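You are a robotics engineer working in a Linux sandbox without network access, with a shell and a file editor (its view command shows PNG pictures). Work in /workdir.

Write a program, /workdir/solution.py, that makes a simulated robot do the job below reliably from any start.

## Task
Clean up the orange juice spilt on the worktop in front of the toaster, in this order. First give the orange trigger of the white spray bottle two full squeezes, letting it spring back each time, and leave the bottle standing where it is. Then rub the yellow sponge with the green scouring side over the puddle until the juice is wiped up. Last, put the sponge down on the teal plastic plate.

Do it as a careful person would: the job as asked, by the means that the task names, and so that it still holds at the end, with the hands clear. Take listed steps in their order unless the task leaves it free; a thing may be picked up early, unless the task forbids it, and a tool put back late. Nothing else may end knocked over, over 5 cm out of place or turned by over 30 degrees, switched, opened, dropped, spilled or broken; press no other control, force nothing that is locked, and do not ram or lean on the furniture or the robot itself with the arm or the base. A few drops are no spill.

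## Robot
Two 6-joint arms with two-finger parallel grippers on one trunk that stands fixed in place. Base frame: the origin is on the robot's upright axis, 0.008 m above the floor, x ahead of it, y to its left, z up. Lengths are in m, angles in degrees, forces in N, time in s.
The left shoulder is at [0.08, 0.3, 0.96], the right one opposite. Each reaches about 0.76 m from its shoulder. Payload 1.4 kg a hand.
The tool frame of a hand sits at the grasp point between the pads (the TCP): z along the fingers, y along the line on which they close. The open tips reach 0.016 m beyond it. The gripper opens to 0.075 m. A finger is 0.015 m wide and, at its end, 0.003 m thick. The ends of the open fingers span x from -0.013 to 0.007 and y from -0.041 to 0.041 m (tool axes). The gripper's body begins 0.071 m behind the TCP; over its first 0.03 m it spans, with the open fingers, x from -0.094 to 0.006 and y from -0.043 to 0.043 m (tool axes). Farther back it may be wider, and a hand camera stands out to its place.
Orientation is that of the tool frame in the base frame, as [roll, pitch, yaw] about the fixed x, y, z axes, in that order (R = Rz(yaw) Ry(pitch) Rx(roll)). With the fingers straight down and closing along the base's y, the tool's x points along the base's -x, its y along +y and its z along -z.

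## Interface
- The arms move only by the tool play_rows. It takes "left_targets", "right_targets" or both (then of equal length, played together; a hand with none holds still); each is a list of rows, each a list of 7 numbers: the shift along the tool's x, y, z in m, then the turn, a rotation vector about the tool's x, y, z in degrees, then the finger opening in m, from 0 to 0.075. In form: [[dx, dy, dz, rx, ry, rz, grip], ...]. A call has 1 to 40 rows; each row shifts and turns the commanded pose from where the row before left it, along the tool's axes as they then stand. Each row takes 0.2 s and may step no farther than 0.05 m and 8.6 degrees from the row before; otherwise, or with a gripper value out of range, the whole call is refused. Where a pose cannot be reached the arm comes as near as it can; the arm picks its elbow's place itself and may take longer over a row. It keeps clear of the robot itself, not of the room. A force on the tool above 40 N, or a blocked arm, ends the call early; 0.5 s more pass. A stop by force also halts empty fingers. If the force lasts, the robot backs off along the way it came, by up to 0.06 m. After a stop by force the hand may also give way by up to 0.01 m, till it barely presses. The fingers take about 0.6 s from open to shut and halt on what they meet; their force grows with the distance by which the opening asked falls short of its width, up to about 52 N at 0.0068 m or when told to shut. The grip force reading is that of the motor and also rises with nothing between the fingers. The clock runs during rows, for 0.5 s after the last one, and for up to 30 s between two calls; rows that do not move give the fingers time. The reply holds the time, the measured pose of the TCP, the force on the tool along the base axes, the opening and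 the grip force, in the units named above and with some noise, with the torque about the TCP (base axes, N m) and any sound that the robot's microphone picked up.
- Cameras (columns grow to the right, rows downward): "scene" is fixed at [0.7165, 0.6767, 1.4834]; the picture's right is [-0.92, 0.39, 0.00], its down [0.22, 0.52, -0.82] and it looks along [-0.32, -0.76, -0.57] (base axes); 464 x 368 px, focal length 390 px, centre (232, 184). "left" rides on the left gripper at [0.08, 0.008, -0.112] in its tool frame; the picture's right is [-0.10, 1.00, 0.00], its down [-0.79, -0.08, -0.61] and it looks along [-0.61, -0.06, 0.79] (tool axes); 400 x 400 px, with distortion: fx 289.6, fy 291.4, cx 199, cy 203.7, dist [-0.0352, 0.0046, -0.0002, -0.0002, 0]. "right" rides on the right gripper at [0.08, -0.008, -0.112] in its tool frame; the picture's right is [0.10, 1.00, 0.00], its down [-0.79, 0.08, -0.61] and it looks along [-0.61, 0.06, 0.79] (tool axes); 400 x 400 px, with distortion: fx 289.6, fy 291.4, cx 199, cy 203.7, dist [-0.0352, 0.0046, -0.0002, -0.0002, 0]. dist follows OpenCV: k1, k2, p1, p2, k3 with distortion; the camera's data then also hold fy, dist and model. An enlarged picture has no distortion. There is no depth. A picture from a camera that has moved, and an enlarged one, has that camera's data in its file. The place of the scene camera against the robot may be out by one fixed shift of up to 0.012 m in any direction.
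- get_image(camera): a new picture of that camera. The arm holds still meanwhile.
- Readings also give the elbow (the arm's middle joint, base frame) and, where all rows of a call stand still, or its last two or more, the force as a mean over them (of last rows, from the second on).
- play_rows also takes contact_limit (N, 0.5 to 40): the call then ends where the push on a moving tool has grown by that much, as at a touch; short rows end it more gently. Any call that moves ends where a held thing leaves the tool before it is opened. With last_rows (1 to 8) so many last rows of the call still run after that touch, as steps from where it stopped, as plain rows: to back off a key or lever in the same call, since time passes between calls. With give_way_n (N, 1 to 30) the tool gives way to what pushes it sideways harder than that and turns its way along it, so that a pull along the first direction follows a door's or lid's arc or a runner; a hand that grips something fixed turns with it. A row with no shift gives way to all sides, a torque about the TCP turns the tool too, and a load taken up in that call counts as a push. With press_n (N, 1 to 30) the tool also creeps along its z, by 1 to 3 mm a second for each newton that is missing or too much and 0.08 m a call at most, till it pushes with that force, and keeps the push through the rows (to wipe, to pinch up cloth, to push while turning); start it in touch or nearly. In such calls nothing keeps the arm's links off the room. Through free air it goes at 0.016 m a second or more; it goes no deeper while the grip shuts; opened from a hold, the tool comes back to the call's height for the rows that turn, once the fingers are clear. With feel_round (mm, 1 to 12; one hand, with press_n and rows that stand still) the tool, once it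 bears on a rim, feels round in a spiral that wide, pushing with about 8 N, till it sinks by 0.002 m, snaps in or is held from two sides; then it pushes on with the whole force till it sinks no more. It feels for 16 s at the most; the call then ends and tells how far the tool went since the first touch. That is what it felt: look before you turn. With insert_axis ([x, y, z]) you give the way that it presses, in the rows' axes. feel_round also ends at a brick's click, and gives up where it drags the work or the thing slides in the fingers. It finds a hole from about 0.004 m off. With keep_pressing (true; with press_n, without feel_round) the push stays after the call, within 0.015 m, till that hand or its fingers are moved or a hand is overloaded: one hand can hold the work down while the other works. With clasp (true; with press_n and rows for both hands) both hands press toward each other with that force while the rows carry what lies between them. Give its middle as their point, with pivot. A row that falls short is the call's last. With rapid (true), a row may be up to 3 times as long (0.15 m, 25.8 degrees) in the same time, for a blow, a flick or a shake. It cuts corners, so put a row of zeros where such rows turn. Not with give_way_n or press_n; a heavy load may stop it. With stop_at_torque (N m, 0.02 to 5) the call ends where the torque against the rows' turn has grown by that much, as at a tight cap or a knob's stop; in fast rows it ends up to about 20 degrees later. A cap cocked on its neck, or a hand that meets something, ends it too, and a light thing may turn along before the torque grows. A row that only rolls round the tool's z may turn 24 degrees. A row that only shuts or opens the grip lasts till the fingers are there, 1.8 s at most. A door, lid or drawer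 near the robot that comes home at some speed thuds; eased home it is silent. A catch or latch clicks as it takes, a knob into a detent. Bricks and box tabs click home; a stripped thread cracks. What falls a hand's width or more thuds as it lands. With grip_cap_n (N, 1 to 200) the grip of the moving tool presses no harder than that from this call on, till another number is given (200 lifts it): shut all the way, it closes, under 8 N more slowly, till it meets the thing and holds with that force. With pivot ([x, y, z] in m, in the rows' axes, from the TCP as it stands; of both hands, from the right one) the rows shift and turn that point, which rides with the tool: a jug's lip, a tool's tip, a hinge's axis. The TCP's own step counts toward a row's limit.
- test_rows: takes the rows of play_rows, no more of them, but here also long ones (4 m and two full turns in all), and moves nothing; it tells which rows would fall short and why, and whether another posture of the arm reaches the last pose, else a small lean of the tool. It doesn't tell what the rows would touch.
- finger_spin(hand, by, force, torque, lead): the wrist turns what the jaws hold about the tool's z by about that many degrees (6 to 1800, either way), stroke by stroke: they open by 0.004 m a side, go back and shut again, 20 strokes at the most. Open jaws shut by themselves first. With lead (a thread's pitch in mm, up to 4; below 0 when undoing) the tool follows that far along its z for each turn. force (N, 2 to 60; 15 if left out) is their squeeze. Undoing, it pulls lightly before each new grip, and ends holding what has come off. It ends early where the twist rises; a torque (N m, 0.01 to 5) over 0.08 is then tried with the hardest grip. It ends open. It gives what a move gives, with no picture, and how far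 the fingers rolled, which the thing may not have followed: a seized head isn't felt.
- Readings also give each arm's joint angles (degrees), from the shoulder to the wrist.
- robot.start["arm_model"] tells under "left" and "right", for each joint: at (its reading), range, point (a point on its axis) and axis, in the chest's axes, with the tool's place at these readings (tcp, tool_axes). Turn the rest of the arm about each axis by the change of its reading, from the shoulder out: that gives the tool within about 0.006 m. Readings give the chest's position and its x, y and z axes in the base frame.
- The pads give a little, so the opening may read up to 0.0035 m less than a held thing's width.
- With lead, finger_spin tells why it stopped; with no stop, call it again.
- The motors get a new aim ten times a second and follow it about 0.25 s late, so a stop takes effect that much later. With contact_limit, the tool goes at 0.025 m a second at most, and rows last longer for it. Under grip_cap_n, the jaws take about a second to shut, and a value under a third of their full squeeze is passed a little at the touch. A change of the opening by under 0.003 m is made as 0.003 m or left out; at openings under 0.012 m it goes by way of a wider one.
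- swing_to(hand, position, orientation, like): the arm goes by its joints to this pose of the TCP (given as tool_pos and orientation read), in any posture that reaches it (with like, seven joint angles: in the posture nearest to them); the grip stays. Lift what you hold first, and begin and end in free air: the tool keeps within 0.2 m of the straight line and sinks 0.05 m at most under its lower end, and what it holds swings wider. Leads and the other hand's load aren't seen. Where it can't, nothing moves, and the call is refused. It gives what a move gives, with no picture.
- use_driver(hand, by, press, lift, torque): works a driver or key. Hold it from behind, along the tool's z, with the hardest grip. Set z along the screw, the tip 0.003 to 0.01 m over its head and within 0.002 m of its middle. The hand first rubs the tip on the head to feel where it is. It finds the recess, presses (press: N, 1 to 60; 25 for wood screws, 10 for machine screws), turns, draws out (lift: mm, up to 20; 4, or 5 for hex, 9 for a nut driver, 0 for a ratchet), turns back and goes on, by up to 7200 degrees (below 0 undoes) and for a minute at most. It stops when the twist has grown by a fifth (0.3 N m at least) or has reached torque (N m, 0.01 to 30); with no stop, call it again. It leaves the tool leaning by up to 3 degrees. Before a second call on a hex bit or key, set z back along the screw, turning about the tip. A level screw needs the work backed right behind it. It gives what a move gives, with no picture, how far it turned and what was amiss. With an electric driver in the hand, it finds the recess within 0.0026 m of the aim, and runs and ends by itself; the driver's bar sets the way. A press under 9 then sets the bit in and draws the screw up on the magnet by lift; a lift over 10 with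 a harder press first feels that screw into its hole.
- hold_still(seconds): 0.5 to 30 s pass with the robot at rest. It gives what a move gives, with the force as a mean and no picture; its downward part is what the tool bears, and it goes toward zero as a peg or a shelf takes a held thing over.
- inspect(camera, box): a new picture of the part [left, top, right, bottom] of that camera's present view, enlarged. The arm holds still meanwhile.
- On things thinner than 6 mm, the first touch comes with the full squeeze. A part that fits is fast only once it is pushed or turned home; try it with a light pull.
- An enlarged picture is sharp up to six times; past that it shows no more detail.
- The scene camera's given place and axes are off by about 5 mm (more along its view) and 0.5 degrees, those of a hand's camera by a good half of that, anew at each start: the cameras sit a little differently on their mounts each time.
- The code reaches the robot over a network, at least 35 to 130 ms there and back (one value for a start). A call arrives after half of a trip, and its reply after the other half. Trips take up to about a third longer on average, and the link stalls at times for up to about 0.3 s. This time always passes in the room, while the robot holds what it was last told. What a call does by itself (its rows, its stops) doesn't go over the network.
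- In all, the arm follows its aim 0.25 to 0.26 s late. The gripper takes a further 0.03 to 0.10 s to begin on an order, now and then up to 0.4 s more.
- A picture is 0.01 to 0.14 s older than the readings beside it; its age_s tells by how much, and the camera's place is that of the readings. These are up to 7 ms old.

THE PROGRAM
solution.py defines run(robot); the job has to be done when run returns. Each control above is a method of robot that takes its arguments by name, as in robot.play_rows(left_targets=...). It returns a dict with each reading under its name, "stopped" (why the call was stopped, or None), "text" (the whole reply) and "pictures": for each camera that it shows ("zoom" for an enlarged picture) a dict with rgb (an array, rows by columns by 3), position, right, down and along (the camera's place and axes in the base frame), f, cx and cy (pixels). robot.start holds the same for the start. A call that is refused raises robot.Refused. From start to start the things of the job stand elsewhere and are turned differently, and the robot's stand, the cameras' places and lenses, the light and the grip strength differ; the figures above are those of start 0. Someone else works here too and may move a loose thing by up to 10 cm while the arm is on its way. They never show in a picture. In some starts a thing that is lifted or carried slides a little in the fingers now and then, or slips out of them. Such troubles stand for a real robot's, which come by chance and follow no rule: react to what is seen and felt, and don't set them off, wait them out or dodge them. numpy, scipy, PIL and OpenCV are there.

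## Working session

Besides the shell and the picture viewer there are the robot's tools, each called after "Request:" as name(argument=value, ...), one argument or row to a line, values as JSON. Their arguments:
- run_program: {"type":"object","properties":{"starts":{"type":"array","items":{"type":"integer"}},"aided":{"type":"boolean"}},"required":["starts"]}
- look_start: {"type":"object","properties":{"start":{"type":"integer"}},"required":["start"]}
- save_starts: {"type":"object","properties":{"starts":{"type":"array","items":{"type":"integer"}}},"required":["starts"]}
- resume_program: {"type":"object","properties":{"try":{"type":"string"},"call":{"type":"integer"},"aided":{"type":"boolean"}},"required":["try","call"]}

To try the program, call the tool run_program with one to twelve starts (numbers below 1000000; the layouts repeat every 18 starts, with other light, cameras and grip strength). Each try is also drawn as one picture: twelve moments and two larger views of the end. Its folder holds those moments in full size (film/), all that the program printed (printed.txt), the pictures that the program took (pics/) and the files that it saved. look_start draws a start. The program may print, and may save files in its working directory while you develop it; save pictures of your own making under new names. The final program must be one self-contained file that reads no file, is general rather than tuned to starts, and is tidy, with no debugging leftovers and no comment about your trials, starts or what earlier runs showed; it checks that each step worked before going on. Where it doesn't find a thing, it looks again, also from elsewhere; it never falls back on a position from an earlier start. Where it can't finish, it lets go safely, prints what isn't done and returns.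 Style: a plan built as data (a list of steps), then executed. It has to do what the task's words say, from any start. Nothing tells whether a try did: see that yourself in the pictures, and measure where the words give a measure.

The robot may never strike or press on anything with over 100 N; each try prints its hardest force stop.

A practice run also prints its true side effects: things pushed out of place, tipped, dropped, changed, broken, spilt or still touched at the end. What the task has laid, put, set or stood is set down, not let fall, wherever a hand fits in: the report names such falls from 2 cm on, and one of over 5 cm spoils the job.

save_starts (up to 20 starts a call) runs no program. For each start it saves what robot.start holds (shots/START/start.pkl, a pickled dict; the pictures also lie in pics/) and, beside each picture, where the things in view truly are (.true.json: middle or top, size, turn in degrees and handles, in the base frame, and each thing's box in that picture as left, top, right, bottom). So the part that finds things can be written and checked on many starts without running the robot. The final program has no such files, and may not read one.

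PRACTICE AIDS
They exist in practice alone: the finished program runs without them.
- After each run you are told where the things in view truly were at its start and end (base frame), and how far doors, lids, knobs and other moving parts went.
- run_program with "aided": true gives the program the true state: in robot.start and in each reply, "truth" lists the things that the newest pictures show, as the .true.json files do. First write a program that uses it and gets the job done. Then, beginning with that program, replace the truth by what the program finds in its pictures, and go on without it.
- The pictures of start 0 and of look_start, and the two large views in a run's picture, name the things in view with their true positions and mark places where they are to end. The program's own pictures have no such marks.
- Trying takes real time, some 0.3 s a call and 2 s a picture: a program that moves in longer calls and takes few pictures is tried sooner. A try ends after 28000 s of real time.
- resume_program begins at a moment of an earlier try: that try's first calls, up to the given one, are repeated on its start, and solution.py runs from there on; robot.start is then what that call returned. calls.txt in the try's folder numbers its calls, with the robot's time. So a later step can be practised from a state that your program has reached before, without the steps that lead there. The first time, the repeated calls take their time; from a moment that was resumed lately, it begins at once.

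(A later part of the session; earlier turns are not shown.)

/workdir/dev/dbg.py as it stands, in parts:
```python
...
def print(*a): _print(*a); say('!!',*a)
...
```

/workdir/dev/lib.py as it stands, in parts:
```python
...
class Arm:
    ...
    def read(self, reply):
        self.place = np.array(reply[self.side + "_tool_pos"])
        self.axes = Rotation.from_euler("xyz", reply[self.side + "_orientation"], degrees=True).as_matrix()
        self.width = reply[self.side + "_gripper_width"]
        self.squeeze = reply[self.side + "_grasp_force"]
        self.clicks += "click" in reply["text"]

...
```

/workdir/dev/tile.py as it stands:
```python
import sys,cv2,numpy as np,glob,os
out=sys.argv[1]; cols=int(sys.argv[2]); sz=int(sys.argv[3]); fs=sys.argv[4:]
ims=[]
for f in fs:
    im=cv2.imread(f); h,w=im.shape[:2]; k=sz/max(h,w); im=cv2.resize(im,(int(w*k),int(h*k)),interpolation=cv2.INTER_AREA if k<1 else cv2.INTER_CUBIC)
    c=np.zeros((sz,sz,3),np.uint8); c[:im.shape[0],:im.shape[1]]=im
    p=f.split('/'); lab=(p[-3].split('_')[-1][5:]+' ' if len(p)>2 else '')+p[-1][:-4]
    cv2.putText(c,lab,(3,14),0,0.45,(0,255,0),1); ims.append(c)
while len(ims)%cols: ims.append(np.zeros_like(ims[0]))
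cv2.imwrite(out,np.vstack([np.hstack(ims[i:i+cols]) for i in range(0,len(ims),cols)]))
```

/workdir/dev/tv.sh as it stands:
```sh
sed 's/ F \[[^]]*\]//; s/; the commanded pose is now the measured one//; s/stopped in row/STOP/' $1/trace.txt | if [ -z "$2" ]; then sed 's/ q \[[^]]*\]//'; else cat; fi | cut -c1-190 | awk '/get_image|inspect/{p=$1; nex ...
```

Request:
run_program(
  starts=[37,38,39,40,41,42,43,45,46,47,48,49],
  aided=true,
)

```text
start 37: the program ran to its end; ended at 113 s after 80 calls; force stops 0; side effects: none; picture: runs/019_start37/film.png
truly, at the start (base frame, m): second spray bottle trigger middle [0.55, -0.286, 1.145], turned to -0.0 degrees (shut 0.0, open 20.0); sponge middle [0.563, -0.001, 0.936]; plastic plate middle [0.652, 0.252, 0.931], turned 36.0 degrees; spray bottle middle [0.526, -0.313, 1.054], turned -132.0 degrees; egg cup middle [0.672, -0.39, 0.947], turned -92.0 degrees; pot cupboard right door middle [0.372, -0.291, 0.492], turned to 15.0 degrees (shut 0.0, open 105.0); pot cupboard left door middle [0.439, 0.133, 0.492], turned to 0.0 degrees (shut 0.0, open 105.0)
truly, at the end (base frame, m): second spray bottle trigger middle [0.55, -0.286, 1.145], turned to -0.0 degrees (shut 0.0, open 20.0); sponge middle [0.653, 0.258, 0.945]; plastic plate middle [0.655, 0.252, 0.931], turned 36.0 degrees; spray bottle middle [0.526, -0.313, 1.054], turned -132.0 degrees; egg cup middle [0.672, -0.39, 0.947], turned -92.0 degrees
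truly, parts that move: second spray bottle trigger turns from 0 (shut) to 20 (open) degrees: -0 at the start, -0 to -0 on the way, -0 at the end; pot cupboard right door turns from 0 (shut) to 105 (open) degrees: 15 at the start, 15 to 15 on the way, 15 at the end; pot cupboard left door turns from 0 (shut) to 105 (open) degrees: 0 at the start, 0 to 0 on the way, 0 at the end; left browning slider slides from 0 (shut) to 54 (open) mm: 27 at the start, 27 to 27 on the way, 27 at the end; right browning slider slides from 0 (shut) to 54 (open) mm: 27 at the start, 27 to 27 on the way, 27 at the end; left toaster lever slides from 0 (shut) to 68 (open) mm: -0 at the start, -0 to -0 on the way, -0 at the end; right toaster lever slides from 0 (shut) to 68 (open) mm: -0 at the start, -0 to -0 on the way, -0 at the end; add thirty seconds key slides from 0 (shut) to 2 (open) mm: -0 at the start, -0 to -0 on the way, -0 at the end
scenario ('row', 2)
pick up the sponge: its check did not hold
Done: sprayed twice, wiped up the juice and put the sponge on the plate.

start 38: the program ran to its end; ended at 137 s after 91 calls; force stops 0; side effects: none; picture: runs/019_start38/film.png
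truly, at the start (base frame, m): second spray bottle trigger middle [0.55, -0.26, 1.127], turned to -0.0 degrees (shut 0.0, open 20.0); sponge middle [0.585, 0.05, 0.918]; plastic plate middle [0.556, 0.251, 0.913], turned 138.0 degrees; spray bottle middle [0.528, -0.289, 1.037], turned -127.0 degrees; egg cup middle [0.68, -0.354, 0.929], turned -87.0 degrees; pot cupboard right door middle [0.426, -0.272, 0.474], turned to 0.0 degrees (shut 0.0, open 105.0); pot cupboard left door middle [0.405, 0.148, 0.474], turned to 0.0 degrees (shut 0.0, open 105.0)
truly, at the end (base frame, m): second spray bottle trigger middle [0.55, -0.26, 1.127], turned to -0.0 degrees (shut 0.0, open 20.0); sponge middle [0.551, 0.25, 0.927]; plastic plate middle [0.556, 0.251, 0.913], turned 138.0 degrees; spray bottle middle [0.528, -0.289, 1.037], turned -127.0 degrees; egg cup middle [0.68, -0.354, 0.929], turned -87.0 degrees
truly, parts that move: second spray bottle trigger turns from 0 (shut) to 20 (open) degrees: -0 at the start, -0 to -0 on the way, -0 at the end; pot cupboard right door turns from 0 (shut) to 105 (open) degrees: 0 at the start, 0 to 0 on the way, 0 at the end; pot cupboard left door turns from 0 (shut) to 105 (open) degrees: 0 at the start, 0 to 0 on the way, 0 at the end; left browning slider slides from 0 (shut) to 54 (open) mm: 27 at the start, 27 to 27 on the way, 27 at the end; right browning slider slides from 0 (shut) to 54 (open) mm: 27 at the start, 27 to 27 on the way, 27 at the end; left toaster lever slides from 0 (shut) to 68 (open) mm: -0 at the start, -0 to -0 on the way, -0 at the end; right toaster lever slides from 0 (shut) to 68 (open) mm: -0 at the start, -0 to -0 on the way, -0 at the end
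scenario ('row', 10)
wipe up the juice: the sponge slipped out of the fingers
Done: sprayed twice, wiped up the juice and put the sponge on the plate.

start 39: the program ran to its end; ended at 100 s after 76 calls; force stops 0; side effects: none; picture: runs/019_start39/film.png
truly, at the start (base frame, m): second spray bottle trigger middle [0.573, -0.157, 1.126], turned to -0.0 degrees (shut 0.0, open 20.0); sponge middle [0.554, 0.184, 0.917]; plastic plate middle [0.545, 0.363, 0.912], turned -169.0 degrees; spray bottle middle [0.552, -0.187, 1.035], turned -125.0 degrees; egg cup middle [0.706, -0.246, 0.928], turned -85.0 degrees; pot cupboard left door middle [0.413, 0.246, 0.473], turned to 0.0 degrees (shut 0.0, open 105.0); left browning slider middle [0.716, 0.141, 0.945], slid to 0.027 (shut 0.0, open 0.054)
truly, at the end (base frame, m): second spray bottle trigger middle [0.573, -0.157, 1.126], turned to -0.0 degrees (shut 0.0, open 20.0); sponge middle [0.552, 0.364, 0.926]; plastic plate middle [0.547, 0.363, 0.912], turned -169.0 degrees; spray bottle middle [0.552, -0.187, 1.035], turned -125.0 degrees; egg cup middle [0.706, -0.246, 0.928], turned -85.0 degrees
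truly, parts that move: second spray bottle trigger turns from 0 (shut) to 20 (open) degrees: -0 at the start, -0 to -0 on the way, -0 at the end; pot cupboard left door turns from 0 (shut) to 105 (open) degrees: 0 at the start, 0 to 0 on the way, 0 at the end; left browning slider slides from 0 (shut) to 54 (open) mm: 27 at the start, 27 to 27 on the way, 27 at the end; left cancel key slides from 0 (shut) to 2 (open) mm: -0 at the start, -0 to -0 on the way, -0 at the end; right browning slider slides from 0 (shut) to 54 (open) mm: 27 at the start, 27 to 27 on the way, 27 at the end; left toaster lever slides from 0 (shut) to 68 (open) mm: -0 at the start, -0 to -0 on the way, -0 at the end; right toaster lever slides from 0 (shut) to 68 (open) mm: -0 at the start, -0 to -0 on the way, -0 at the end; timer start key slides from 0 (shut) to 2 (open) mm: -0 at the start, -0 to -0 on the way, -0 at the end
scenario ('row', 30)
wipe up the juice: its check did not hold
Done: sprayed twice, wiped up the juice and put the sponge on the plate.

start 40: the program ran to its end; ended at 129 s after 93 calls; force stops 0; side effects: none; picture: runs/019_start40/film.png
truly, at the start (base frame, m): second spray bottle trigger middle [0.531, -0.264, 1.141], turned to -0.0 degrees (shut 0.0, open 20.0); sponge middle [0.469, 0.018, 0.932]; plastic plate middle [0.557, 0.298, 0.927], turned -27.0 degrees; spray bottle middle [0.507, -0.292, 1.051], turned -130.0 degrees; egg cup middle [0.656, -0.363, 0.943], turned -90.0 degrees; pot cupboard right door middle [0.406, -0.27, 0.488], turned to 0.0 degrees (shut 0.0, open 105.0); pot cupboard left door middle [0.349, 0.157, 0.488], turned to 15.8 degrees (shut 0.0, open 105.0)
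truly, at the end (base frame, m): second spray bottle trigger middle [0.531, -0.264, 1.141], turned to -0.0 degrees (shut 0.0, open 20.0); sponge middle [0.552, 0.303, 0.941]; plastic plate middle [0.558, 0.298, 0.927], turned -27.0 degrees; spray bottle middle [0.507, -0.292, 1.051], turned -130.0 degrees; egg cup middle [0.656, -0.363, 0.943], turned -90.0 degrees
truly, parts that move: second spray bottle trigger turns from 0 (shut) to 20 (open) degrees: -0 at the start, -0 to -0 on the way, -0 at the end; pot cupboard right door turns from 0 (shut) to 105 (open) degrees: 0 at the start, 0 to 0 on the way, 0 at the end; pot cupboard left door turns from 0 (shut) to 105 (open) degrees: 15.8 at the start, 15.8 to 15.8 on the way, 15.8 at the end; right browning slider slides from 0 (shut) to 54 (open) mm: 27 at the start, 27 to 27 on the way, 27 at the end; left browning slider slides from 0 (shut) to 54 (open) mm: 27 at the start, 27 to 27 on the way, 27 at the end; left toaster lever slides from 0 (shut) to 68 (open) mm: -0 at the start, -0 to -0 on the way, -0 at the end; right toaster lever slides from 0 (shut) to 68 (open) mm: -0 at the start, -0 to -0 on the way, -0 at the end
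scenario ('plate', 0.14)
put the sponge down on the plate: its check did not hold
Done: sprayed twice, wiped up the juice and put the sponge on the plate.

start 41: the program ran to its end; ended at 191 s after 109 calls; force stops 0; side effects: sponge was let fall 3 cm into its place; picture: runs/019_start41/film.png
truly, at the start (base frame, m): second spray bottle trigger middle [0.55, -0.267, 1.132], turned to -0.0 degrees (shut 0.0, open 20.0); sponge middle [0.64, 0.03, 0.923]; plastic plate middle [0.608, 0.226, 0.917], turned 167.0 degrees; spray bottle middle [0.524, -0.293, 1.041], turned -135.0 degrees; egg cup middle [0.666, -0.378, 0.934], turned -95.0 degrees; pot cupboard right door middle [0.426, -0.262, 0.479], turned to 0.0 degrees (shut 0.0, open 105.0)
truly, at the end (base frame, m): second spray bottle trigger middle [0.55, -0.267, 1.132], turned to -0.0 degrees (shut 0.0, open 20.0); sponge middle [0.589, 0.1, 0.923]; plastic plate middle [0.608, 0.226, 0.917], turned 167.0 degrees; spray bottle middle [0.524, -0.293, 1.041], turned -135.0 degrees; egg cup middle [0.666, -0.378, 0.934], turned -95.0 degrees
truly, parts that move: second spray bottle trigger turns from 0 (shut) to 20 (open) degrees: -0 at the start, -0 to -0 on the way, -0 at the end; pot cupboard right door turns from 0 (shut) to 105 (open) degrees: 0 at the start, 0 to 0 on the way, 0 at the end; left browning slider slides from 0 (shut) to 54 (open) mm: 27 at the start, 27 to 27 on the way, 27 at the end; left cancel key slides from 0 (shut) to 2 (open) mm: -0 at the start, -0 to -0 on the way, -0 at the end; right browning slider slides from 0 (shut) to 54 (open) mm: 27 at the start, 27 to 27 on the way, 27 at the end; left toaster lever slides from 0 (shut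) to 68 (open) mm: -0 at the start, -0 to -0 on the way, -0 at the end; right cancel key slides from 0 (shut) to 2 (open) mm: -0 at the start, -0 to -0 on the way, -0 at the end; right toaster lever slides from 0 (shut) to 68 (open) mm: -0 at the start, -0 to -0 on the way, -0 at the end
scenario ('plate', 0.12)
put the sponge down on the plate: its check did not hold
pick up the sponge: the sponge is out of reach
pick up the sponge: the sponge is out of reach
pick up the sponge: the sponge is out of reach
pick up the sponge: the sponge is out of reach
pick up the sponge: the sponge is out of reach
Stopped: could not pick up the sponge. Not done: put the sponge down on the plate; take the hands clear

start 42: the program ran to its end; ended at 714 s after 161 calls; force stops 0; side effects: sponge was let fall 3 cm into its place; picture: runs/019_start42/film.png
truly, at the start (base frame, m): second spray bottle trigger middle [0.561, -0.281, 1.133], turned to -0.0 degrees (shut 0.0, open 20.0); sponge middle [0.549, 0.017, 0.925]; plastic plate middle [0.525, 0.276, 0.919], turned 140.0 degrees; spray bottle middle [0.536, -0.308, 1.043], turned -131.0 degrees; egg cup middle [0.683, -0.383, 0.936], turned -91.0 degrees; pot cupboard right door middle [0.368, -0.292, 0.481], turned to 19.3 degrees (shut 0.0, open 105.0); pot cupboard left door middle [0.389, 0.143, 0.481], turned to 15.7 degrees (shut 0.0, open 105.0)
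truly, at the end (base frame, m): second spray bottle trigger middle [0.561, -0.281, 1.133], turned to -0.0 degrees (shut 0.0, open 20.0); sponge middle [0.515, 0.165, 0.938]; plastic plate middle [0.525, 0.276, 0.919], turned 140.0 degrees; spray bottle middle [0.536, -0.308, 1.043], turned -131.0 degrees; egg cup middle [0.683, -0.383, 0.936], turned -91.0 degrees
truly, parts that move: second spray bottle trigger turns from 0 (shut) to 20 (open) degrees: -0 at the start, -0 to -0 on the way, -0 at the end; pot cupboard right door turns from 0 (shut) to 105 (open) degrees: 19.3 at the start, 19.3 to 19.3 on the way, 19.3 at the end; pot cupboard left door turns from 0 (shut) to 105 (open) degrees: 15.7 at the start, 15.7 to 15.7 on the way, 15.7 at the end; left browning slider slides from 0 (shut) to 54 (open) mm: 27 at the start, 27 to 27 on the way, 27 at the end; right browning slider slides from 0 (shut) to 54 (open) mm: 27 at the start, 27 to 27 on the way, 27 at the end; left toaster lever slides from 0 (shut) to 68 (open) mm: -0 at the start, -0 to -0 on the way, -0 at the end; right toaster lever slides from 0 (shut) to 68 (open) mm: -0 at the start, -0 to -0 on the way, -0 at the end
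scenario ('plate', 0.105)
put the sponge down on the plate: its check did not hold
pick up the sponge: the sponge is not where it was seen
pick up the sponge: the sponge is not where it was seen
pick up the sponge: the sponge is not where it was seen
pick up the sponge: the sponge is not where it was seen
pick up the sponge: the sponge is not where it was seen
Stopped: could not pick up the sponge. Not done: put the sponge down on the plate; take the hands clear

start 43: the program ran to its end; ended at 834 s after 198 calls; force stops 0; side effects: none; picture: runs/019_start43/film.png
truly, at the start (base frame, m): second spray bottle trigger middle [0.631, -0.203, 1.145], turned to -0.0 degrees (shut 0.0, open 20.0); sponge middle [0.521, 0.062, 0.936]; plastic plate middle [0.563, 0.252, 0.931], turned 67.0 degrees; spray bottle middle [0.61, -0.233, 1.055], turned -125.0 degrees; egg cup middle [0.764, -0.291, 0.947], turned -85.0 degrees; pot cupboard right door middle [0.507, -0.221, 0.492], turned to 0.0 degrees (shut 0.0, open 105.0); pot cupboard left door middle [0.468, 0.198, 0.492], turned to 0.0 degrees (shut 0.0, open 105.0)
truly, at the end (base frame, m): second spray bottle trigger middle [0.631, -0.203, 1.145], turned to -0.0 degrees (shut 0.0, open 20.0); sponge middle [0.533, 0.094, 0.936]; plastic plate middle [0.563, 0.252, 0.931], turned 67.0 degrees; spray bottle middle [0.61, -0.233, 1.055], turned -125.0 degrees
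truly, parts that move: second spray bottle trigger turns from 0 (shut) to 20 (open) degrees: -0 at the start, -0 to -0 on the way, -0 at the end; pot cupboard right door turns from 0 (shut) to 105 (open) degrees: 0 at the start, 0 to 0 on the way, 0 at the end; pot cupboard left door turns from 0 (shut) to 105 (open) degrees: 0 at the start, 0 to 0 on the way, 0 at the end; left browning slider slides from 0 (shut) to 54 (open) mm: 27 at the start, 27 to 27 on the way, 27 at the end; right browning slider slides from 0 (shut) to 54 (open) mm: 27 at the start, 27 to 27 on the way, 27 at the end; left toaster lever slides from 0 (shut) to 68 (open) mm: -0 at the start, -0 to -0 on the way, -0 at the end; right toaster lever slides from 0 (shut) to 68 (open) mm: -0 at the start, -0 to -0 on the way, -0 at the end; right cancel key slides from 0 (shut) to 2 (open) mm: -0 at the start, -0 to -0 on the way, -0 at the end
scenario ('plate', 0.09)
put the sponge down on the plate: its check did not hold
pick up the sponge: the sponge is out of reach
pick up the sponge: the sponge is not where it was seen
pick up the sponge: the sponge is not where it was seen
pick up the sponge: the sponge is out of reach
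pick up the sponge: the sponge is out of reach
Stopped: could not pick up the sponge. Not done: put the sponge down on the plate; take the hands clear

start 45: the program ran to its end; ended at 243 s after 115 calls; force stops 0; side effects: none; picture: runs/019_start45/film.png
truly, at the start (base frame, m): second spray bottle trigger middle [0.613, -0.258, 1.131], turned to -0.0 degrees (shut 0.0, open 20.0); sponge middle [0.679, 0.055, 0.922]; plastic plate middle [0.542, 0.284, 0.917], turned -13.0 degrees; spray bottle middle [0.589, -0.285, 1.041], turned -131.0 degrees; egg cup middle [0.736, -0.361, 0.934], turned -91.0 degrees; pot cupboard right door middle [0.488, -0.261, 0.478], turned to 0.0 degrees (shut 0.0, open 105.0)
truly, at the end (base frame, m): second spray bottle trigger middle [0.613, -0.258, 1.131], turned to -0.0 degrees (shut 0.0, open 20.0); sponge middle [0.54, 0.208, 0.942]; plastic plate middle [0.542, 0.284, 0.917], turned -13.0 degrees; spray bottle middle [0.589, -0.285, 1.041], turned -131.0 degrees
truly, parts that move: second spray bottle trigger turns from 0 (shut) to 20 (open) degrees: -0 at the start, -0 to -0 on the way, -0 at the end; pot cupboard right door turns from 0 (shut) to 105 (open) degrees: 0 at the start, 0 to 0 on the way, 0 at the end; left browning slider slides from 0 (shut) to 54 (open) mm: 27 at the start, 27 to 27 on the way, 27 at the end; right browning slider slides from 0 (shut) to 54 (open) mm: 27 at the start, 27 to 27 on the way, 27 at the end; left toaster lever slides from 0 (shut) to 68 (open) mm: -0 at the start, -0 to -0 on the way, -0 at the end; right toaster lever slides from 0 (shut) to 68 (open) mm: -0 at the start, -0 to -0 on the way, -0 at the end
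scenario ('plate', 0.075)
put the sponge down on the plate: its check did not hold
pick up the sponge: the sponge is not where it was seen
pick up the sponge: the sponge is not where it was seen
pick up the sponge: the sponge is not where it was seen
pick up the sponge: the sponge is not where it was seen
pick up the sponge: the sponge is not where it was seen
Stopped: could not pick up the sponge. Not done: put the sponge down on the plate; take the hands clear

start 46: the program ran to its end; ended at 510 s after 144 calls; force stops 0; side effects: sponge was let fall 2 cm into its place; picture: runs/019_start46/film.png
truly, at the start (base frame, m): second spray bottle trigger middle [0.586, -0.294, 1.127], turned to -0.0 degrees (shut 0.0, open 20.0); sponge middle [0.58, 0.032, 0.918]; plastic plate middle [0.568, 0.284, 0.913], turned -41.0 degrees; spray bottle middle [0.563, -0.322, 1.037], turned -130.0 degrees; egg cup middle [0.711, -0.394, 0.929], turned -90.0 degrees; pot cupboard right door middle [0.461, -0.301, 0.474], turned to 0.0 degrees (shut 0.0, open 105.0)
truly, at the end (base frame, m): second spray bottle trigger middle [0.586, -0.294, 1.127], turned to -0.0 degrees (shut 0.0, open 20.0); sponge middle [0.568, 0.229, 0.933]; plastic plate middle [0.568, 0.284, 0.913], turned -41.0 degrees; spray bottle middle [0.563, -0.322, 1.037], turned -130.0 degrees; egg cup middle [0.711, -0.394, 0.929], turned -90.0 degrees
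truly, parts that move: second spray bottle trigger turns from 0 (shut) to 20 (open) degrees: -0 at the start, -0 to -0 on the way, -0 at the end; pot cupboard right door turns from 0 (shut) to 105 (open) degrees: 0 at the start, 0 to 0 on the way, 0 at the end; left browning slider slides from 0 (shut) to 54 (open) mm: 27 at the start, 27 to 27 on the way, 27 at the end; left cancel key slides from 0 (shut) to 2 (open) mm: -0 at the start, -0 to -0 on the way, -0 at the end; right browning slider slides from 0 (shut) to 54 (open) mm: 27 at the start, 27 to 27 on the way, 27 at the end; left toaster lever slides from 0 (shut) to 68 (open) mm: -0 at the start, -0 to -0 on the way, -0 at the end; right cancel key slides from 0 (shut) to 2 (open) mm: -0 at the start, -0 to -0 on the way, -0 at the end; right toaster lever slides from 0 (shut) to 68 (open) mm: -0 at the start, -0 to -0 on the way, -0 at the end
scenario ('plate', 0.06)
put the sponge down on the plate: its check did not hold
pick up the sponge: the sponge is out of reach
pick up the sponge: the sponge is out of reach
pick up the sponge: the sponge is out of reach
pick up the sponge: the sponge is out of reach
pick up the sponge: the sponge is out of reach
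Stopped: could not pick up the sponge. Not done: put the sponge down on the plate; take the hands clear

start 47: the program ran to its end; ended at 146 s after 91 calls; force stops 0; side effects: sponge was let fall 2 cm into its place; picture: runs/019_start47/film.png
truly, at the start (base frame, m): second spray bottle trigger middle [0.495, -0.266, 1.143], turned to -0.0 degrees (shut 0.0, open 20.0); sponge middle [0.441, 0.036, 0.934]; plastic plate middle [0.533, 0.208, 0.929], turned 101.0 degrees; spray bottle middle [0.471, -0.293, 1.053], turned -132.0 degrees; egg cup middle [0.616, -0.37, 0.946], turned -92.0 degrees
truly, at the end (base frame, m): second spray bottle trigger middle [0.495, -0.266, 1.143], turned to -0.0 degrees (shut 0.0, open 20.0); sponge middle [0.524, 0.161, 0.949]; plastic plate middle [0.533, 0.208, 0.929], turned 101.0 degrees; spray bottle middle [0.471, -0.293, 1.053], turned -132.0 degrees; egg cup middle [0.616, -0.37, 0.946], turned -92.0 degrees; right browning slider middle [0.668, -0.121, 0.962], slid to 0.027 (shut 0.0, open 0.054); right cancel key middle [0.703, -0.122, 1.113], slid to -0.0 (shut 0.0, open 0.002)
truly, parts that move: second spray bottle trigger turns from 0 (shut) to 20 (open) degrees: -0 at the start, -0 to -0 on the way, -0 at the end; right browning slider slides from 0 (shut) to 54 (open) mm: 27 at the start, 27 to 27 on the way, 27 at the end; right cancel key slides from 0 (shut) to 2 (open) mm: -0 at the start, -0 to -0 on the way, -0 at the end; left browning slider slides from 0 (shut) to 54 (open) mm: 27 at the start, 27 to 27 on the way, 27 at the end; left cancel key slides from 0 (shut) to 2 (open) mm: -0 at the start, -0 to -0 on the way, -0 at the end; left toaster lever slides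 from 0 (shut) to 68 (open) mm: -0 at the start, -0 to -0 on the way, -0 at the end; right toaster lever slides from 0 (shut) to 68 (open) mm: -0 at the start, -0 to -0 on the way, -0 at the end
scenario ('plate', 0.045)
put the sponge down on the plate: its check did not hold
pick up the sponge: the sponge is out of reach
pick up the sponge: the sponge is out of reach
pick up the sponge: the sponge is out of reach
pick up the sponge: the sponge is out of reach
pick up the sponge: the sponge is out of reach
Stopped: could not pick up the sponge. Not done: put the sponge down on the plate; take the hands clear

start 48: the program ran to its end; ended at 75 s after 52 calls; force stops 0; side effects: none; picture: runs/019_start48/film.png
truly, at the start (base frame, m): second spray bottle trigger middle [0.669, -0.127, 1.143], turned to -0.0 degrees (shut 0.0, open 20.0); sponge middle [0.509, 0.099, 0.934]; plastic plate middle [0.678, 0.245, 0.929], turned -163.0 degrees; spray bottle middle [0.648, -0.157, 1.053], turned -125.0 degrees; pot cupboard left door middle [0.511, 0.276, 0.49], turned to 0.0 degrees (shut 0.0, open 105.0); egg cup middle [0.802, -0.217, 0.945], turned -85.0 degrees; left browning slider middle [0.812, 0.171, 0.962], slid to 0.027 (shut 0.0, open 0.054)
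truly, at the end (base frame, m): second spray bottle trigger middle [0.669, -0.127, 1.143], turned to -0.0 degrees (shut 0.0, open 20.0); sponge middle [0.67, 0.223, 0.945]; plastic plate middle [0.678, 0.245, 0.929], turned -163.0 degrees; spray bottle middle [0.648, -0.157, 1.053], turned -125.0 degrees
truly, parts that move: second spray bottle trigger turns from 0 (shut) to 20 (open) degrees: -0 at the start, -0 to -0 on the way, -0 at the end; pot cupboard left door turns from 0 (shut) to 105 (open) degrees: 0 at the start, 0 to 0 on the way, 0 at the end; left browning slider slides from 0 (shut) to 54 (open) mm: 27 at the start, 27 to 27 on the way, 27 at the end; right browning slider slides from 0 (shut) to 54 (open) mm: 27 at the start, 27 to 27 on the way, 27 at the end; left cancel key slides from 0 (shut) to 2 (open) mm: -0 at the start, -0 to -0 on the way, -0 at the end; right cancel key slides from 0 (shut) to 2 (open) mm: -0 at the start, -0 to -0 on the way, -0 at the end; left toaster lever slides from 0 (shut) to 68 (open) mm: -0 at the start, -0 to -0 on the way, -0 at the end; right toaster lever slides from 0 (shut) to 68 (open) mm: -0 at the start, -0 to -0 on the way, -0 at the end
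scenario ('plate', 0.025)
Done: sprayed twice, wiped up the juice and put the sponge on the plate.

start 49: the program ran to its end; ended at 271 s after 162 calls; force stops 0; side effects: none; picture: runs/019_start49/film.png
truly, at the start (base frame, m): second spray bottle trigger middle [0.563, -0.247, 1.128], turned to -0.0 degrees (shut 0.0, open 20.0); sponge middle [0.436, 0.044, 0.919]; plastic plate middle [0.485, 0.272, 0.914], turned -42.0 degrees; spray bottle middle [0.542, -0.277, 1.037], turned -126.0 degrees; pot cupboard right door middle [0.389, -0.271, 0.475], turned to 14.4 degrees (shut 0.0, open 105.0); pot cupboard left door middle [0.409, 0.158, 0.475], turned to 0.0 degrees (shut 0.0, open 105.0)
truly, at the end (base frame, m): second spray bottle trigger middle [0.563, -0.247, 1.128], turned to -0.0 degrees (shut 0.0, open 20.0); sponge middle [0.483, 0.28, 0.928]; plastic plate middle [0.481, 0.276, 0.914], turned -36.0 degrees; spray bottle middle [0.542, -0.277, 1.037], turned -126.0 degrees; egg cup middle [0.695, -0.338, 0.93], turned -86.0 degrees
truly, parts that move: second spray bottle trigger turns from 0 (shut) to 20 (open) degrees: -0 at the start, -0 to -0 on the way, -0 at the end; pot cupboard right door turns from 0 (shut) to 105 (open) degrees: 14.4 at the start, 14.4 to 14.4 on the way, 14.4 at the end; pot cupboard left door turns from 0 (shut) to 105 (open) degrees: 0 at the start, 0 to 0 on the way, 0 at the end; left browning slider slides from 0 (shut) to 54 (open) mm: 27 at the start, 27 to 27 on the way, 27 at the end; right browning slider slides from 0 (shut) to 54 (open) mm: 27 at the start, 27 to 27 on the way, 27 at the end; left toaster lever slides from 0 (shut) to 68 (open) mm: -0 at the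 start, -0 to -0 on the way, -0 at the end; right toaster lever slides from 0 (shut) to 68 (open) mm: -0 at the start, -0 to -0 on the way, -0 at the end
scenario ('plate', 0.11)
wipe up the juice: its check did not hold
wipe up the juice: its check did not hold
put the sponge down on the plate: its check did not hold
pick up the sponge: the sponge does not come to lie where it can be taken
Done: sprayed twice, wiped up the juice and put the sponge on the plate.
```

```bash
cd /workdir; sh dev/tv.sh runs/019_start49 | sed -n '/== wipe/,/== put the/p' | cut -c1-200; for s in 41 42 43 45 46 47 49; do echo == $s; python3 - <<E
import re
T=open('runs/019_start$s/trace.txt').read(); T=T[T.index('INJECT'):].split('\n'); pic=None; best={}
for l in T:
    if m:=re.match(r'#(\d+) (get_image|inspect)',l): pic=m[1]
    if m:=re.match(r'   > fit sponge ([SH]) \[.* m (\S+)',l):
        if float(m[2])>best.get(pic,(0,))[0]: best[pic]=(float(m[2]),l[16:])
for k,v in list(best.items())[:5]: print(k,v[1])
E
done
```

```text
== wipe up the juice
#41   > fit spray bottle S [ 0.5456 -0.2705  1.1006] yaw 53.5 up [ 0. -0.  1.] m 0.93  1.2s | [0.542, -0.277, 1.037] -126.0 0
#42 t=45.1 l n=9 [0.5267, 0.0089, 0.9617] w 0.0441 4.9   
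#43 t=53.8 l n=40 [0.5679, -0.0723, 0.9454] w 0.0441 6.3   
#44 t=62.4 l n=40 [0.5228, -0.0708, 0.9412] w 0.0441 6.4   
#45 t=71.0 l n=40 [0.4983, -0.0677, 0.9425] w 0.0441 6.4   
#46 t=73.4 l n=9 [0.5246, 0.0067, 0.9646] w 0.0441 5.7   
#47 t=75.4 l n=7 [0.5019, 0.101, 0.9706] w 0.0441 5.5   
#48 t=76.2 r n=1 [0.283, -0.1894, 1.0935] w 0.0749 0.1   
#50   > stains [(555, [0.532, -0.113], [0.027, 0.019])] expected [ 0.5376 -0.0676  0.9023]
!! wipe up the juice: its check did not hold
#52   > fit spray bottle S [ 0.5457 -0.2702  1.1008] yaw 53.5 up [-0. -0.  1.] m 0.93  1.2s | [0.542, -0.277, 1.037] -126.0 0
#53 t=80.8 l n=9 [0.5185, -0.0597, 0.9621] w 0.0441 5.5   
#54 t=89.4 l n=40 [0.5211, -0.1067, 0.9436] w 0.0441 7.2   
#55 t=95.0 l n=25 [0.5135, -0.0657, 0.9615] w 0.0441 5.9   
#56 t=97.9 l n=11 [0.5038, 0.1023, 0.9731] w 0.0441 5.8   
#57 t=98.7 r n=1 [0.283, -0.1894, 1.0935] w 0.0749 0.2   
#59   > stains [(238, [0.526, -0.11], [0.015, 0.015])] expected [ 0.5376 -0.0676  0.9023]
!! wipe up the juice: its check did not hold
#61   > fit spray bottle S [ 0.5457 -0.2702  1.1008] yaw 53.5 up [-0. -0.  1.] m 0.93  1.1s | [0.542, -0.277, 1.037] -126.0 0
#62 t=103.0 l n=9 [0.5126, -0.0584, 0.9613] w 0.0441 5.3   
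#63 t=111.7 l n=40 [0.5099, -0.0964, 0.9425] w 0.0441 6.6   
#64 t=118.9 l n=33 [0.5086, -0.0632, 0.9608] w 0.0441 5.9   
#65 t=121.7 l n=11 [0.5021, 0.1007, 0.9717] w 0.0441 5.2   
#66 t=122.5 r n=1 [0.283, -0.1894, 1.0934] w 0.0749 0.1   
#68   > stains [] expected [ 0.5376 -0.0676  0.9023]
== put the sponge down on the plate
== 41
71 S [0.5999 0.0961 0.9155] yaw -21.1 up [-0.01 -0.01  1.  ] m 0.85  0.1s | [0.589, 0.1, 0.923]  
77 S [0.5999 0.0961 0.9154] yaw -21.0 up [-0.01 -0.01  1.  ] m 0.84  0.1s | [0.589, 0.1, 0.923]  
79 H [0.5986 0.0955 0.9272] yaw -21.5 up [-0.06 -0.01  1.  ] m 0.97  0.2s | [0.589, 0.1, 0.923]  
84 S [0.6    0.0964 0.9157] yaw -20.8 up [-0.   -0.01  1.  ] m 0.85  0.1s | [0.589, 0.1, 0.923]  
86 H [0.5981 0.0959 0.9272] yaw -21.4 up [-0.06 -0.02  1.  ] m 0.98  0.2s | [0.589, 0.1, 0.923]  
== 42
51 S [0.5136 0.189  0.954 ] yaw 173.3 up [-0.12 -0.99  0.  ] m 0.44  0.2s | [0.515, 0.165, 0.938]  
52 S [0.5136 0.1888 0.9537] yaw 173.5 up [-0.11 -0.99  0.  ] m 0.44  0.2s | [0.515, 0.165, 0.938]  
53 S [0.5159 0.1406 0.9314] yaw 173.3 up [ 0.12  0.99 -0.01] m 0.44  0.3s | [0.515, 0.165, 0.938]  
56 S [0.5137 0.1884 0.9535] yaw 173.1 up [-0.12 -0.99  0.  ] m 0.44  0.2s | [0.515, 0.165, 0.938]  
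57 S [0.516  0.1406 0.9315] yaw 172.9 up [ 0.12  0.99 -0.01] m 0.44  0.2s | [0.515, 0.165, 0.938]  
== 43
55 S [0.5314 0.1413 0.9513] yaw 35.1 up [-0.01  0.    1.  ] m 0.48  0.4s | [0.549, 0.14, 0.949]  
56 S [0.5308 0.1419 0.952 ] yaw 35.0 up [-0.01  0.    1.  ] m 0.48  0.3s | [0.549, 0.14, 0.949]  
57 S [0.5307 0.1421 0.9523] yaw 35.4 up [-0.01  0.    1.  ] m 0.48  0.3s | [0.549, 0.14, 0.949]  
60 S [0.5289 0.1378 0.9489] yaw 35.7 up [ 0.58 -0.81  0.  ] m 0.6  0.3s | [0.549, 0.14, 0.949]  
61 S [0.5289 0.1378 0.9488] yaw 35.4 up [ 0.58 -0.81  0.  ] m 0.59  0.3s | [0.549, 0.14, 0.949]  
== 45
62 S [0.5377 0.2042 0.9256] yaw -8.6 up [-0.    0.01  1.  ] m 0.74  0.2s | [0.54, 0.208, 0.942]  
68 S [0.5376 0.2043 0.926 ] yaw -8.6 up [-0.    0.01  1.  ] m 0.71  0.2s | [0.54, 0.208, 0.942]  
70 H [0.6008 0.1875 0.8786] yaw 80.4 up [0.32 0.12 0.94] m 0.65  0.2s | [0.54, 0.208, 0.942]  
72 H [0.5367 0.2224 0.9598] yaw 82.0 up [0.13 0.07 0.99] m 0.71  0.2s | [0.54, 0.208, 0.942]  
78 S [0.5377 0.2042 0.9257] yaw -8.6 up [-0.    0.01  1.  ] m 0.71  0.2s | [0.54, 0.208, 0.942]  
== 46
63 S [0.5849 0.2379 0.9021] yaw -4.0 up [0.01 0.01 1.  ] m 0.57  0.2s | [0.568, 0.229, 0.933]  
64 S [0.585  0.2382 0.9018] yaw -4.1 up [0.01 0.01 1.  ] m 0.56  0.3s | [0.568, 0.229, 0.933]  
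67 S [0.5848 0.2377 0.9026] yaw -4.0 up [0.   0.01 1.  ] m 0.58  0.2s | [0.568, 0.229, 0.933]  
68 S [0.5847 0.2378 0.9025] yaw -4.2 up [0.   0.01 1.  ] m 0.57  0.3s | [0.568, 0.229, 0.933]  
70 H [0.6121 0.2067 0.9055] yaw 95.8 up [0.36 0.15 0.92] m 0.79  0.2s | [0.568, 0.229, 0.933]  
== 47
53 S [0.5235 0.1608 0.9396] yaw -16.6 up [0.01 0.02 1.  ] m 0.9  0.2s | [0.524, 0.161, 0.949]  
59 S [0.5235 0.1609 0.9396] yaw -16.7 up [0.01 0.02 1.  ] m 0.91  0.2s | [0.524, 0.161, 0.949]  
61 H [0.4417 0.2181 0.9838] yaw 76.0 up [-0.02  0.16  0.99] m 0.67  0.3s | [0.524, 0.161, 0.949]  
66 S [0.5234 0.1608 0.9396] yaw -16.6 up [0.01 0.02 1.  ] m 0.91  0.2s | [0.524, 0.161, 0.949]  
68 H [0.442  0.2178 0.9837] yaw 76.1 up [-0.02  0.16  0.99] m 0.66  0.3s | [0.524, 0.161, 0.949]  
== 49
80 S [0.511  0.1842 0.9553] yaw -16.5 up [-0.28 -0.96 -0.04] m 0.75  0.4s | [0.498, 0.154, 0.931]  
86 S [0.5107 0.1833 0.9532] yaw -16.5 up [-0.28 -0.96 -0.04] m 0.64  0.3s | [0.498, 0.154, 0.931]  
88 H [0.5032 0.1419 0.9517] yaw -20.6 up [-0.12 -0.33  0.94] m 0.93  0.2s | [0.498, 0.154, 0.931]  
90 H [0.5035 0.136  0.9423] yaw -21.5 up [-0.11 -0.28  0.95] m 0.98  0.2s | [0.498, 0.154, 0.931]  
96 H [0.5123 0.1322 0.9513] yaw -22.3 up [-0.07 -0.24  0.97] m 0.97  0.2s | [0.51, 0.146, 0.929]  
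```

```bash
cd /workdir; for s in 41 42 43 45 46 47 49; do python3 - <<E
import glob
fs=sorted(glob.glob('runs/019_start$s/pics/*left.png')); print(fs[-1] if $s not in (43,49) else ' '.join(fs[-12::3]))
E
done | tr '\n' ' ' > /tmp/l; python3 dev/tile.py dev/t.png 5 340 $(cat /tmp/l)
```

```text
(no output)
```

View /workdir/dev/t.png

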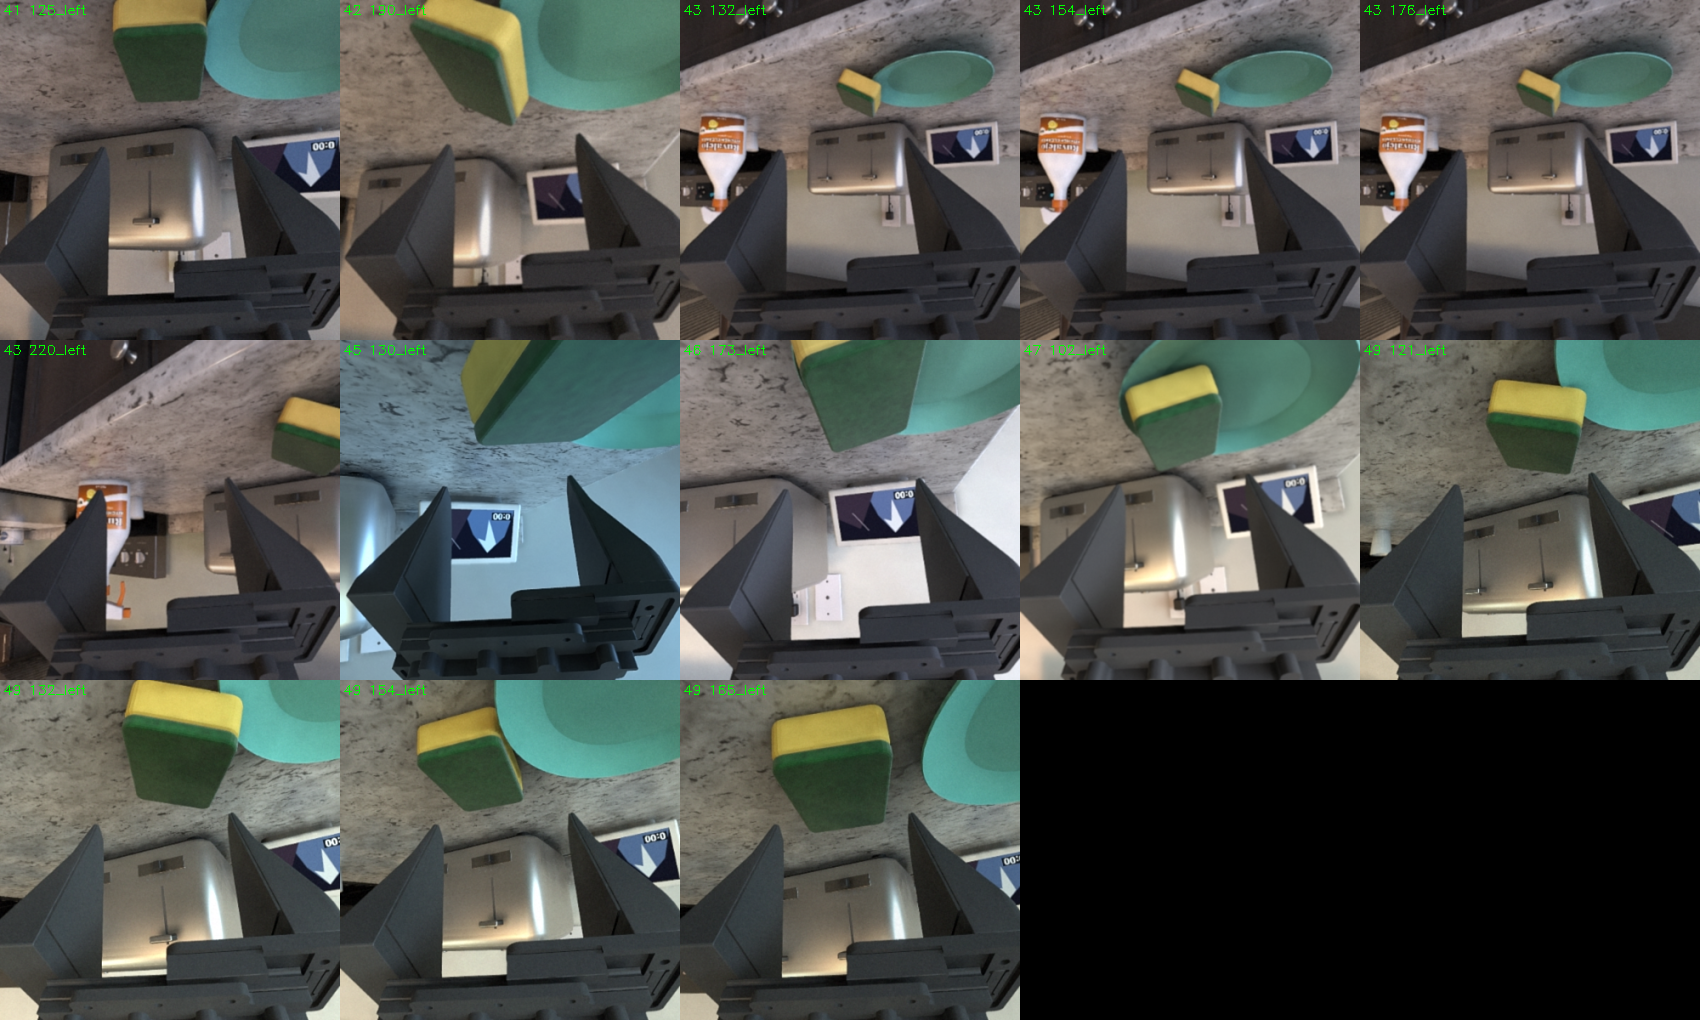

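```bash
cd /workdir; sed -n '/== find/,/!! wipe/p' runs/019_start49/trace.txt | cut -c1-220; ls runs/019_start49/pics/*.png | head -40 | xargs -n1 basename | tr '\n' ' '; ls runs/019_start49/film; python3 dev/tile.py dev/t.png 4 400 $(ls runs/019_start49/pics/*.png | sed -n '8p;11,12p;20,32p')
```

```text
== find the plate, the spray bottle and the juice
#5 get_image scene
#6 inspect scene [152, 206, 356, 368]
   > fit plate S [0.4906 0.2884 0.9024] yaw 0.4 up [-0. -0.  1.] m 0.99  0.0s | [0.485, 0.272, 0.914] -42.0 0
#7 get_image scene
#8 inspect scene [152, 206, 356, 368]
   > fit plate S [0.4906 0.2884 0.9023] yaw 0.1 up [-0. -0.  1.] m 0.99  0.0s | [0.485, 0.272, 0.914] -42.0 0
#9 get_image scene
#10 inspect scene [73, 56, 172, 135]
   > fit spray bottle S [ 0.5455 -0.2716  1.0998] yaw 53.4 up [-0. -0.  1.] m 0.93  1.2s | [0.542, -0.277, 1.037] -126.0 0
#11 get_image scene
== get the juice into a hand camera's view
#12 t=11.9 r n=7 [0.2833, -0.1902, 1.0938] F [2.9, 0.3, 3.9] w 0.0749 0.1 q [26, -31, 0, 109, 57, 90, 0]   
#13 get_image right
#14 inspect right [130, 33, 261, 165]
   > stains [(13392, [0.538, -0.068], [0.092, 0.108])] expected [ 0.5353 -0.0612  0.9023]
== pick up the sponge
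#15 get_image scene
#16 inspect scene [153, 207, 355, 368]
   > fit plate S [0.4905 0.2882 0.9019] yaw -0.3 up [-0.  0.  1.] m 0.99  0.0s | [0.485, 0.272, 0.914] -42.0 0
#17 get_image scene
#18 inspect scene [172, 181, 280, 267]
   > fit sponge S [0.4393 0.0535 0.9052] yaw 44.0 up [ 0. -0.  1.] m 0.98  0.1s | [0.436, 0.044, 0.919]  
#19 t=15.7 l n=9 [0.3856, 0.0898, 1.0205] F [-0.3, -0.7, -0.3] w 0.0749 0.0 q [33, -4, 0, 107, 33, 90, 0]   
#20 get_image left
   > fit sponge H [0.4356 0.0259 0.9417] yaw 43.6 up [-0.05  0.07  1.  ] m 0.97  0.1s | [0.436, 0.044, 0.919]  
     tips [ 8.6 68.3 70.3] [0.432  0.0309 0.9351]
#21 t=17.7 l n=3 [0.4077, 0.0452, 0.9958] F [-3.9, 5.5, -3.6] w 0.0749 0.1 q [38, 9, 0, 97, 35, 96, 7]   
#22 get_image left
   > fit sponge H [0.4333 0.0252 0.9354] yaw 43.4 up [-0.05  0.08  1.  ] m 0.98  0.1s | [0.436, 0.044, 0.919]  
     tips [-4.3 22.6 47.1] [0.4312 0.0291 0.9332]
#23 t=20.2 l n=4 [0.4077, 0.0451, 0.9948] F [-2.2, 3.1, -2.1] w 0.0402 0.1 q [38, 9, 0, 97, 35, 96, 7]   
#24 t=21.4 l n=3 [0.4265, 0.0342, 0.9753] F [-5.0, 3.8, -1.8] w 0.0402 0.1 q [37, 15, 0, 95, 32, 96, 7]   
#25 t=24.6 l n=13 [0.427, 0.0347, 0.9852] F [-3.7, 2.1, -2.4] w 0.0402 0.1 q [35, 14, 0, 94, 33, 85, -7]   
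#26 t=26.3 l n=4 [0.4271, 0.0344, 0.9855] F [-3.6, 2.7, -1.5] w 0.0749 0.1 q [35, 14, 0, 93, 34, 85, -7]   
#27 t=27.9 l n=5 [0.3793, 0.0712, 1.0214] F [4.3, -1.3, 0.8] w 0.0749 0.0 q [35, -2, 0, 106, 34, 89, 0]   
#28 get_image left
   > fit sponge H [0.4325 0.0241 0.9414] yaw 26.5 up [-0.04  0.08  1.  ] m 0.97  0.2s | [0.434, 0.044, 0.919]  
     tips [-23.7  54.1  70. ] [0.4299 0.0296 0.9363]
#29 t=31.0 l n=9 [0.406, 0.0164, 0.9864] F [-4.7, 7.3, -3.0] w 0.0749 0.0 q [48, 30, 0, 68, 69, 128, 70]   
#30 get_image left
   > fit sponge H [0.4288 0.0221 0.9242] yaw 28.4 up [-0.04  0.09  0.99] m 0.97  0.2s | [0.434, 0.044, 0.919]  
     tips [-17.7   0.8  46.8] [0.4272 0.0266 0.9242]
#31 t=33.0 l n=3 [0.4167, 0.0198, 0.9611] F [-0.4, 0.7, 1.2] w 0.0749 0.0 q [47, 33, 0, 69, 66, 129, 72]   
#32 get_image left
   > fit sponge H [0.4291 0.0266 0.9237] yaw 28.6 up [-0.04  0.1   0.99] m 0.97  0.2s | [0.434, 0.044, 0.919]  
     tips [-8.7 -2.3 21.7] [0.4282 0.0287 0.9239]
#33 t=34.5 l n=1 [0.4159, 0.0233, 0.953] F [4.5, -7.2, 0.3] w 0.0749 0.1 q [47, 33, 0, 71, 65, 129, 71]   
#34 t=35.3 l n=1 [0.418, 0.0236, 0.9624] F [-1.9, 1.8, -3.0] w 0.0749 0.0 q [47, 32, 0, 70, 66, 129, 71]   
#35 get_image left
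   > fit sponge H [0.4296 0.0268 0.9253] yaw 28.7 up [-0.04  0.1   0.99] m 0.98  0.2s | [0.434, 0.044, 0.919]  
     tips [-6.1  0.4 21.8] [0.4286 0.0289 0.9252]
#36 t=37.5 l n=4 [0.4185, 0.0229, 0.937] F [0.0, -1.9, 1.6] w 0.0749 0.0 q [47, 32, 0, 76, 60, 128, 71]   
#37 t=38.4 l n=1 [0.4194, 0.0234, 0.9338] F [2.2, -3.1, 2.9] w 0.0749 0.0 q [47, 32, 0, 76, 59, 128, 71]   
#38 t=40.0 l n=4 [0.4192, 0.0239, 0.933] F [-0.8, 0.4, 2.3] w 0.0441 6.0 q [47, 32, 0, 77, 59, 128, 71]   
#39 t=41.2 l n=3 [0.4197, 0.0242, 0.9587] F [2.6, -4.4, 0.5] w 0.0441 5.7 q [46, 32, 0, 71, 65, 128, 71]   
== wipe up the juice
#40 get_image scene
#41 inspect scene [79, 54, 178, 132]
   > fit spray bottle S [ 0.5456 -0.2705  1.1006] yaw 53.5 up [ 0. -0.  1.] m 0.93  1.2s | [0.542, -0.277, 1.037] -126.0 0
#42 t=45.1 l n=9 [0.5267, 0.0089, 0.9617] F [-10.7, 5.8, -3.8] w 0.0441 4.9 q [32, 36, 0, 68, 36, 90, 0]   
#43 t=53.8 l n=40 [0.5679, -0.0723, 0.9454] F [-3.9, 1.0, 3.5] w 0.0441 6.3 q [36, 57, 0, 37, 41, 88, 0]   
#44 t=62.4 l n=40 [0.5228, -0.0708, 0.9412] F [-8.7, 2.9, 1.6] w 0.0441 6.4 q [38, 45, 0, 59, 32, 89, 0]   
#45 t=71.0 l n=40 [0.4983, -0.0677, 0.9425] F [3.4, -5.4, 4.7] w 0.0441 6.4 q [40, 36, 0, 75, 21, 89, 0]   
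#46 t=73.4 l n=9 [0.5246, 0.0067, 0.9646] F [-7.4, 3.7, -2.4] w 0.0441 5.7 q [32, 36, 0, 68, 36, 90, 0]   
#47 t=75.4 l n=7 [0.5019, 0.101, 0.9706] F [7.4, -4.1, 2.3] w 0.0441 5.5 q [24, 22, 0, 87, 33, 90, 0]   
#48 t=76.2 r n=1 [0.283, -0.1894, 1.0935] F [1.8, -0.7, 1.8] w 0.0749 0.1 q [26, -31, 0, 109, 57, 90, 0]   
#49 get_image right
#50 inspect right [125, 33, 256, 164]
   > stains [(555, [0.532, -0.113], [0.027, 0.019])] expected [ 0.5376 -0.0676  0.9023]
!! wipe up the juice: its check did not hold
000_left.png 000_right.png 000_scene.png 006_scene.png 007_zoom.png 008_scene.png 009_zoom.png 010_scene.png 011_zoom.png 012_scene.png 014_right.png 015_zoom.png 016_scene.png 017_zoom.png 018_scene.png 019_zoom.png 021_left.png 023_left.png 031_left.png 033_left.png 036_left.png 039_left.png 045_scene.png 046_zoom.png 058_right.png 059_zoom.png 060_scene.png 061_zoom.png 069_right.png 070_zoom.png 071_scene.png 072_zoom.png 080_right.png 081_zoom.png 082_scene.png 083_zoom.png 093_scene.png 094_zoom.png 095_scene.png 096_zoom.png 00_0s.png
01_8s.png
02_13s.png
03_38s.png
04_71s.png
05_95s.png
06_119s.png
07_149s.png
08_174s.png
09_220s.png
10_244s.png
11_271s.png
```

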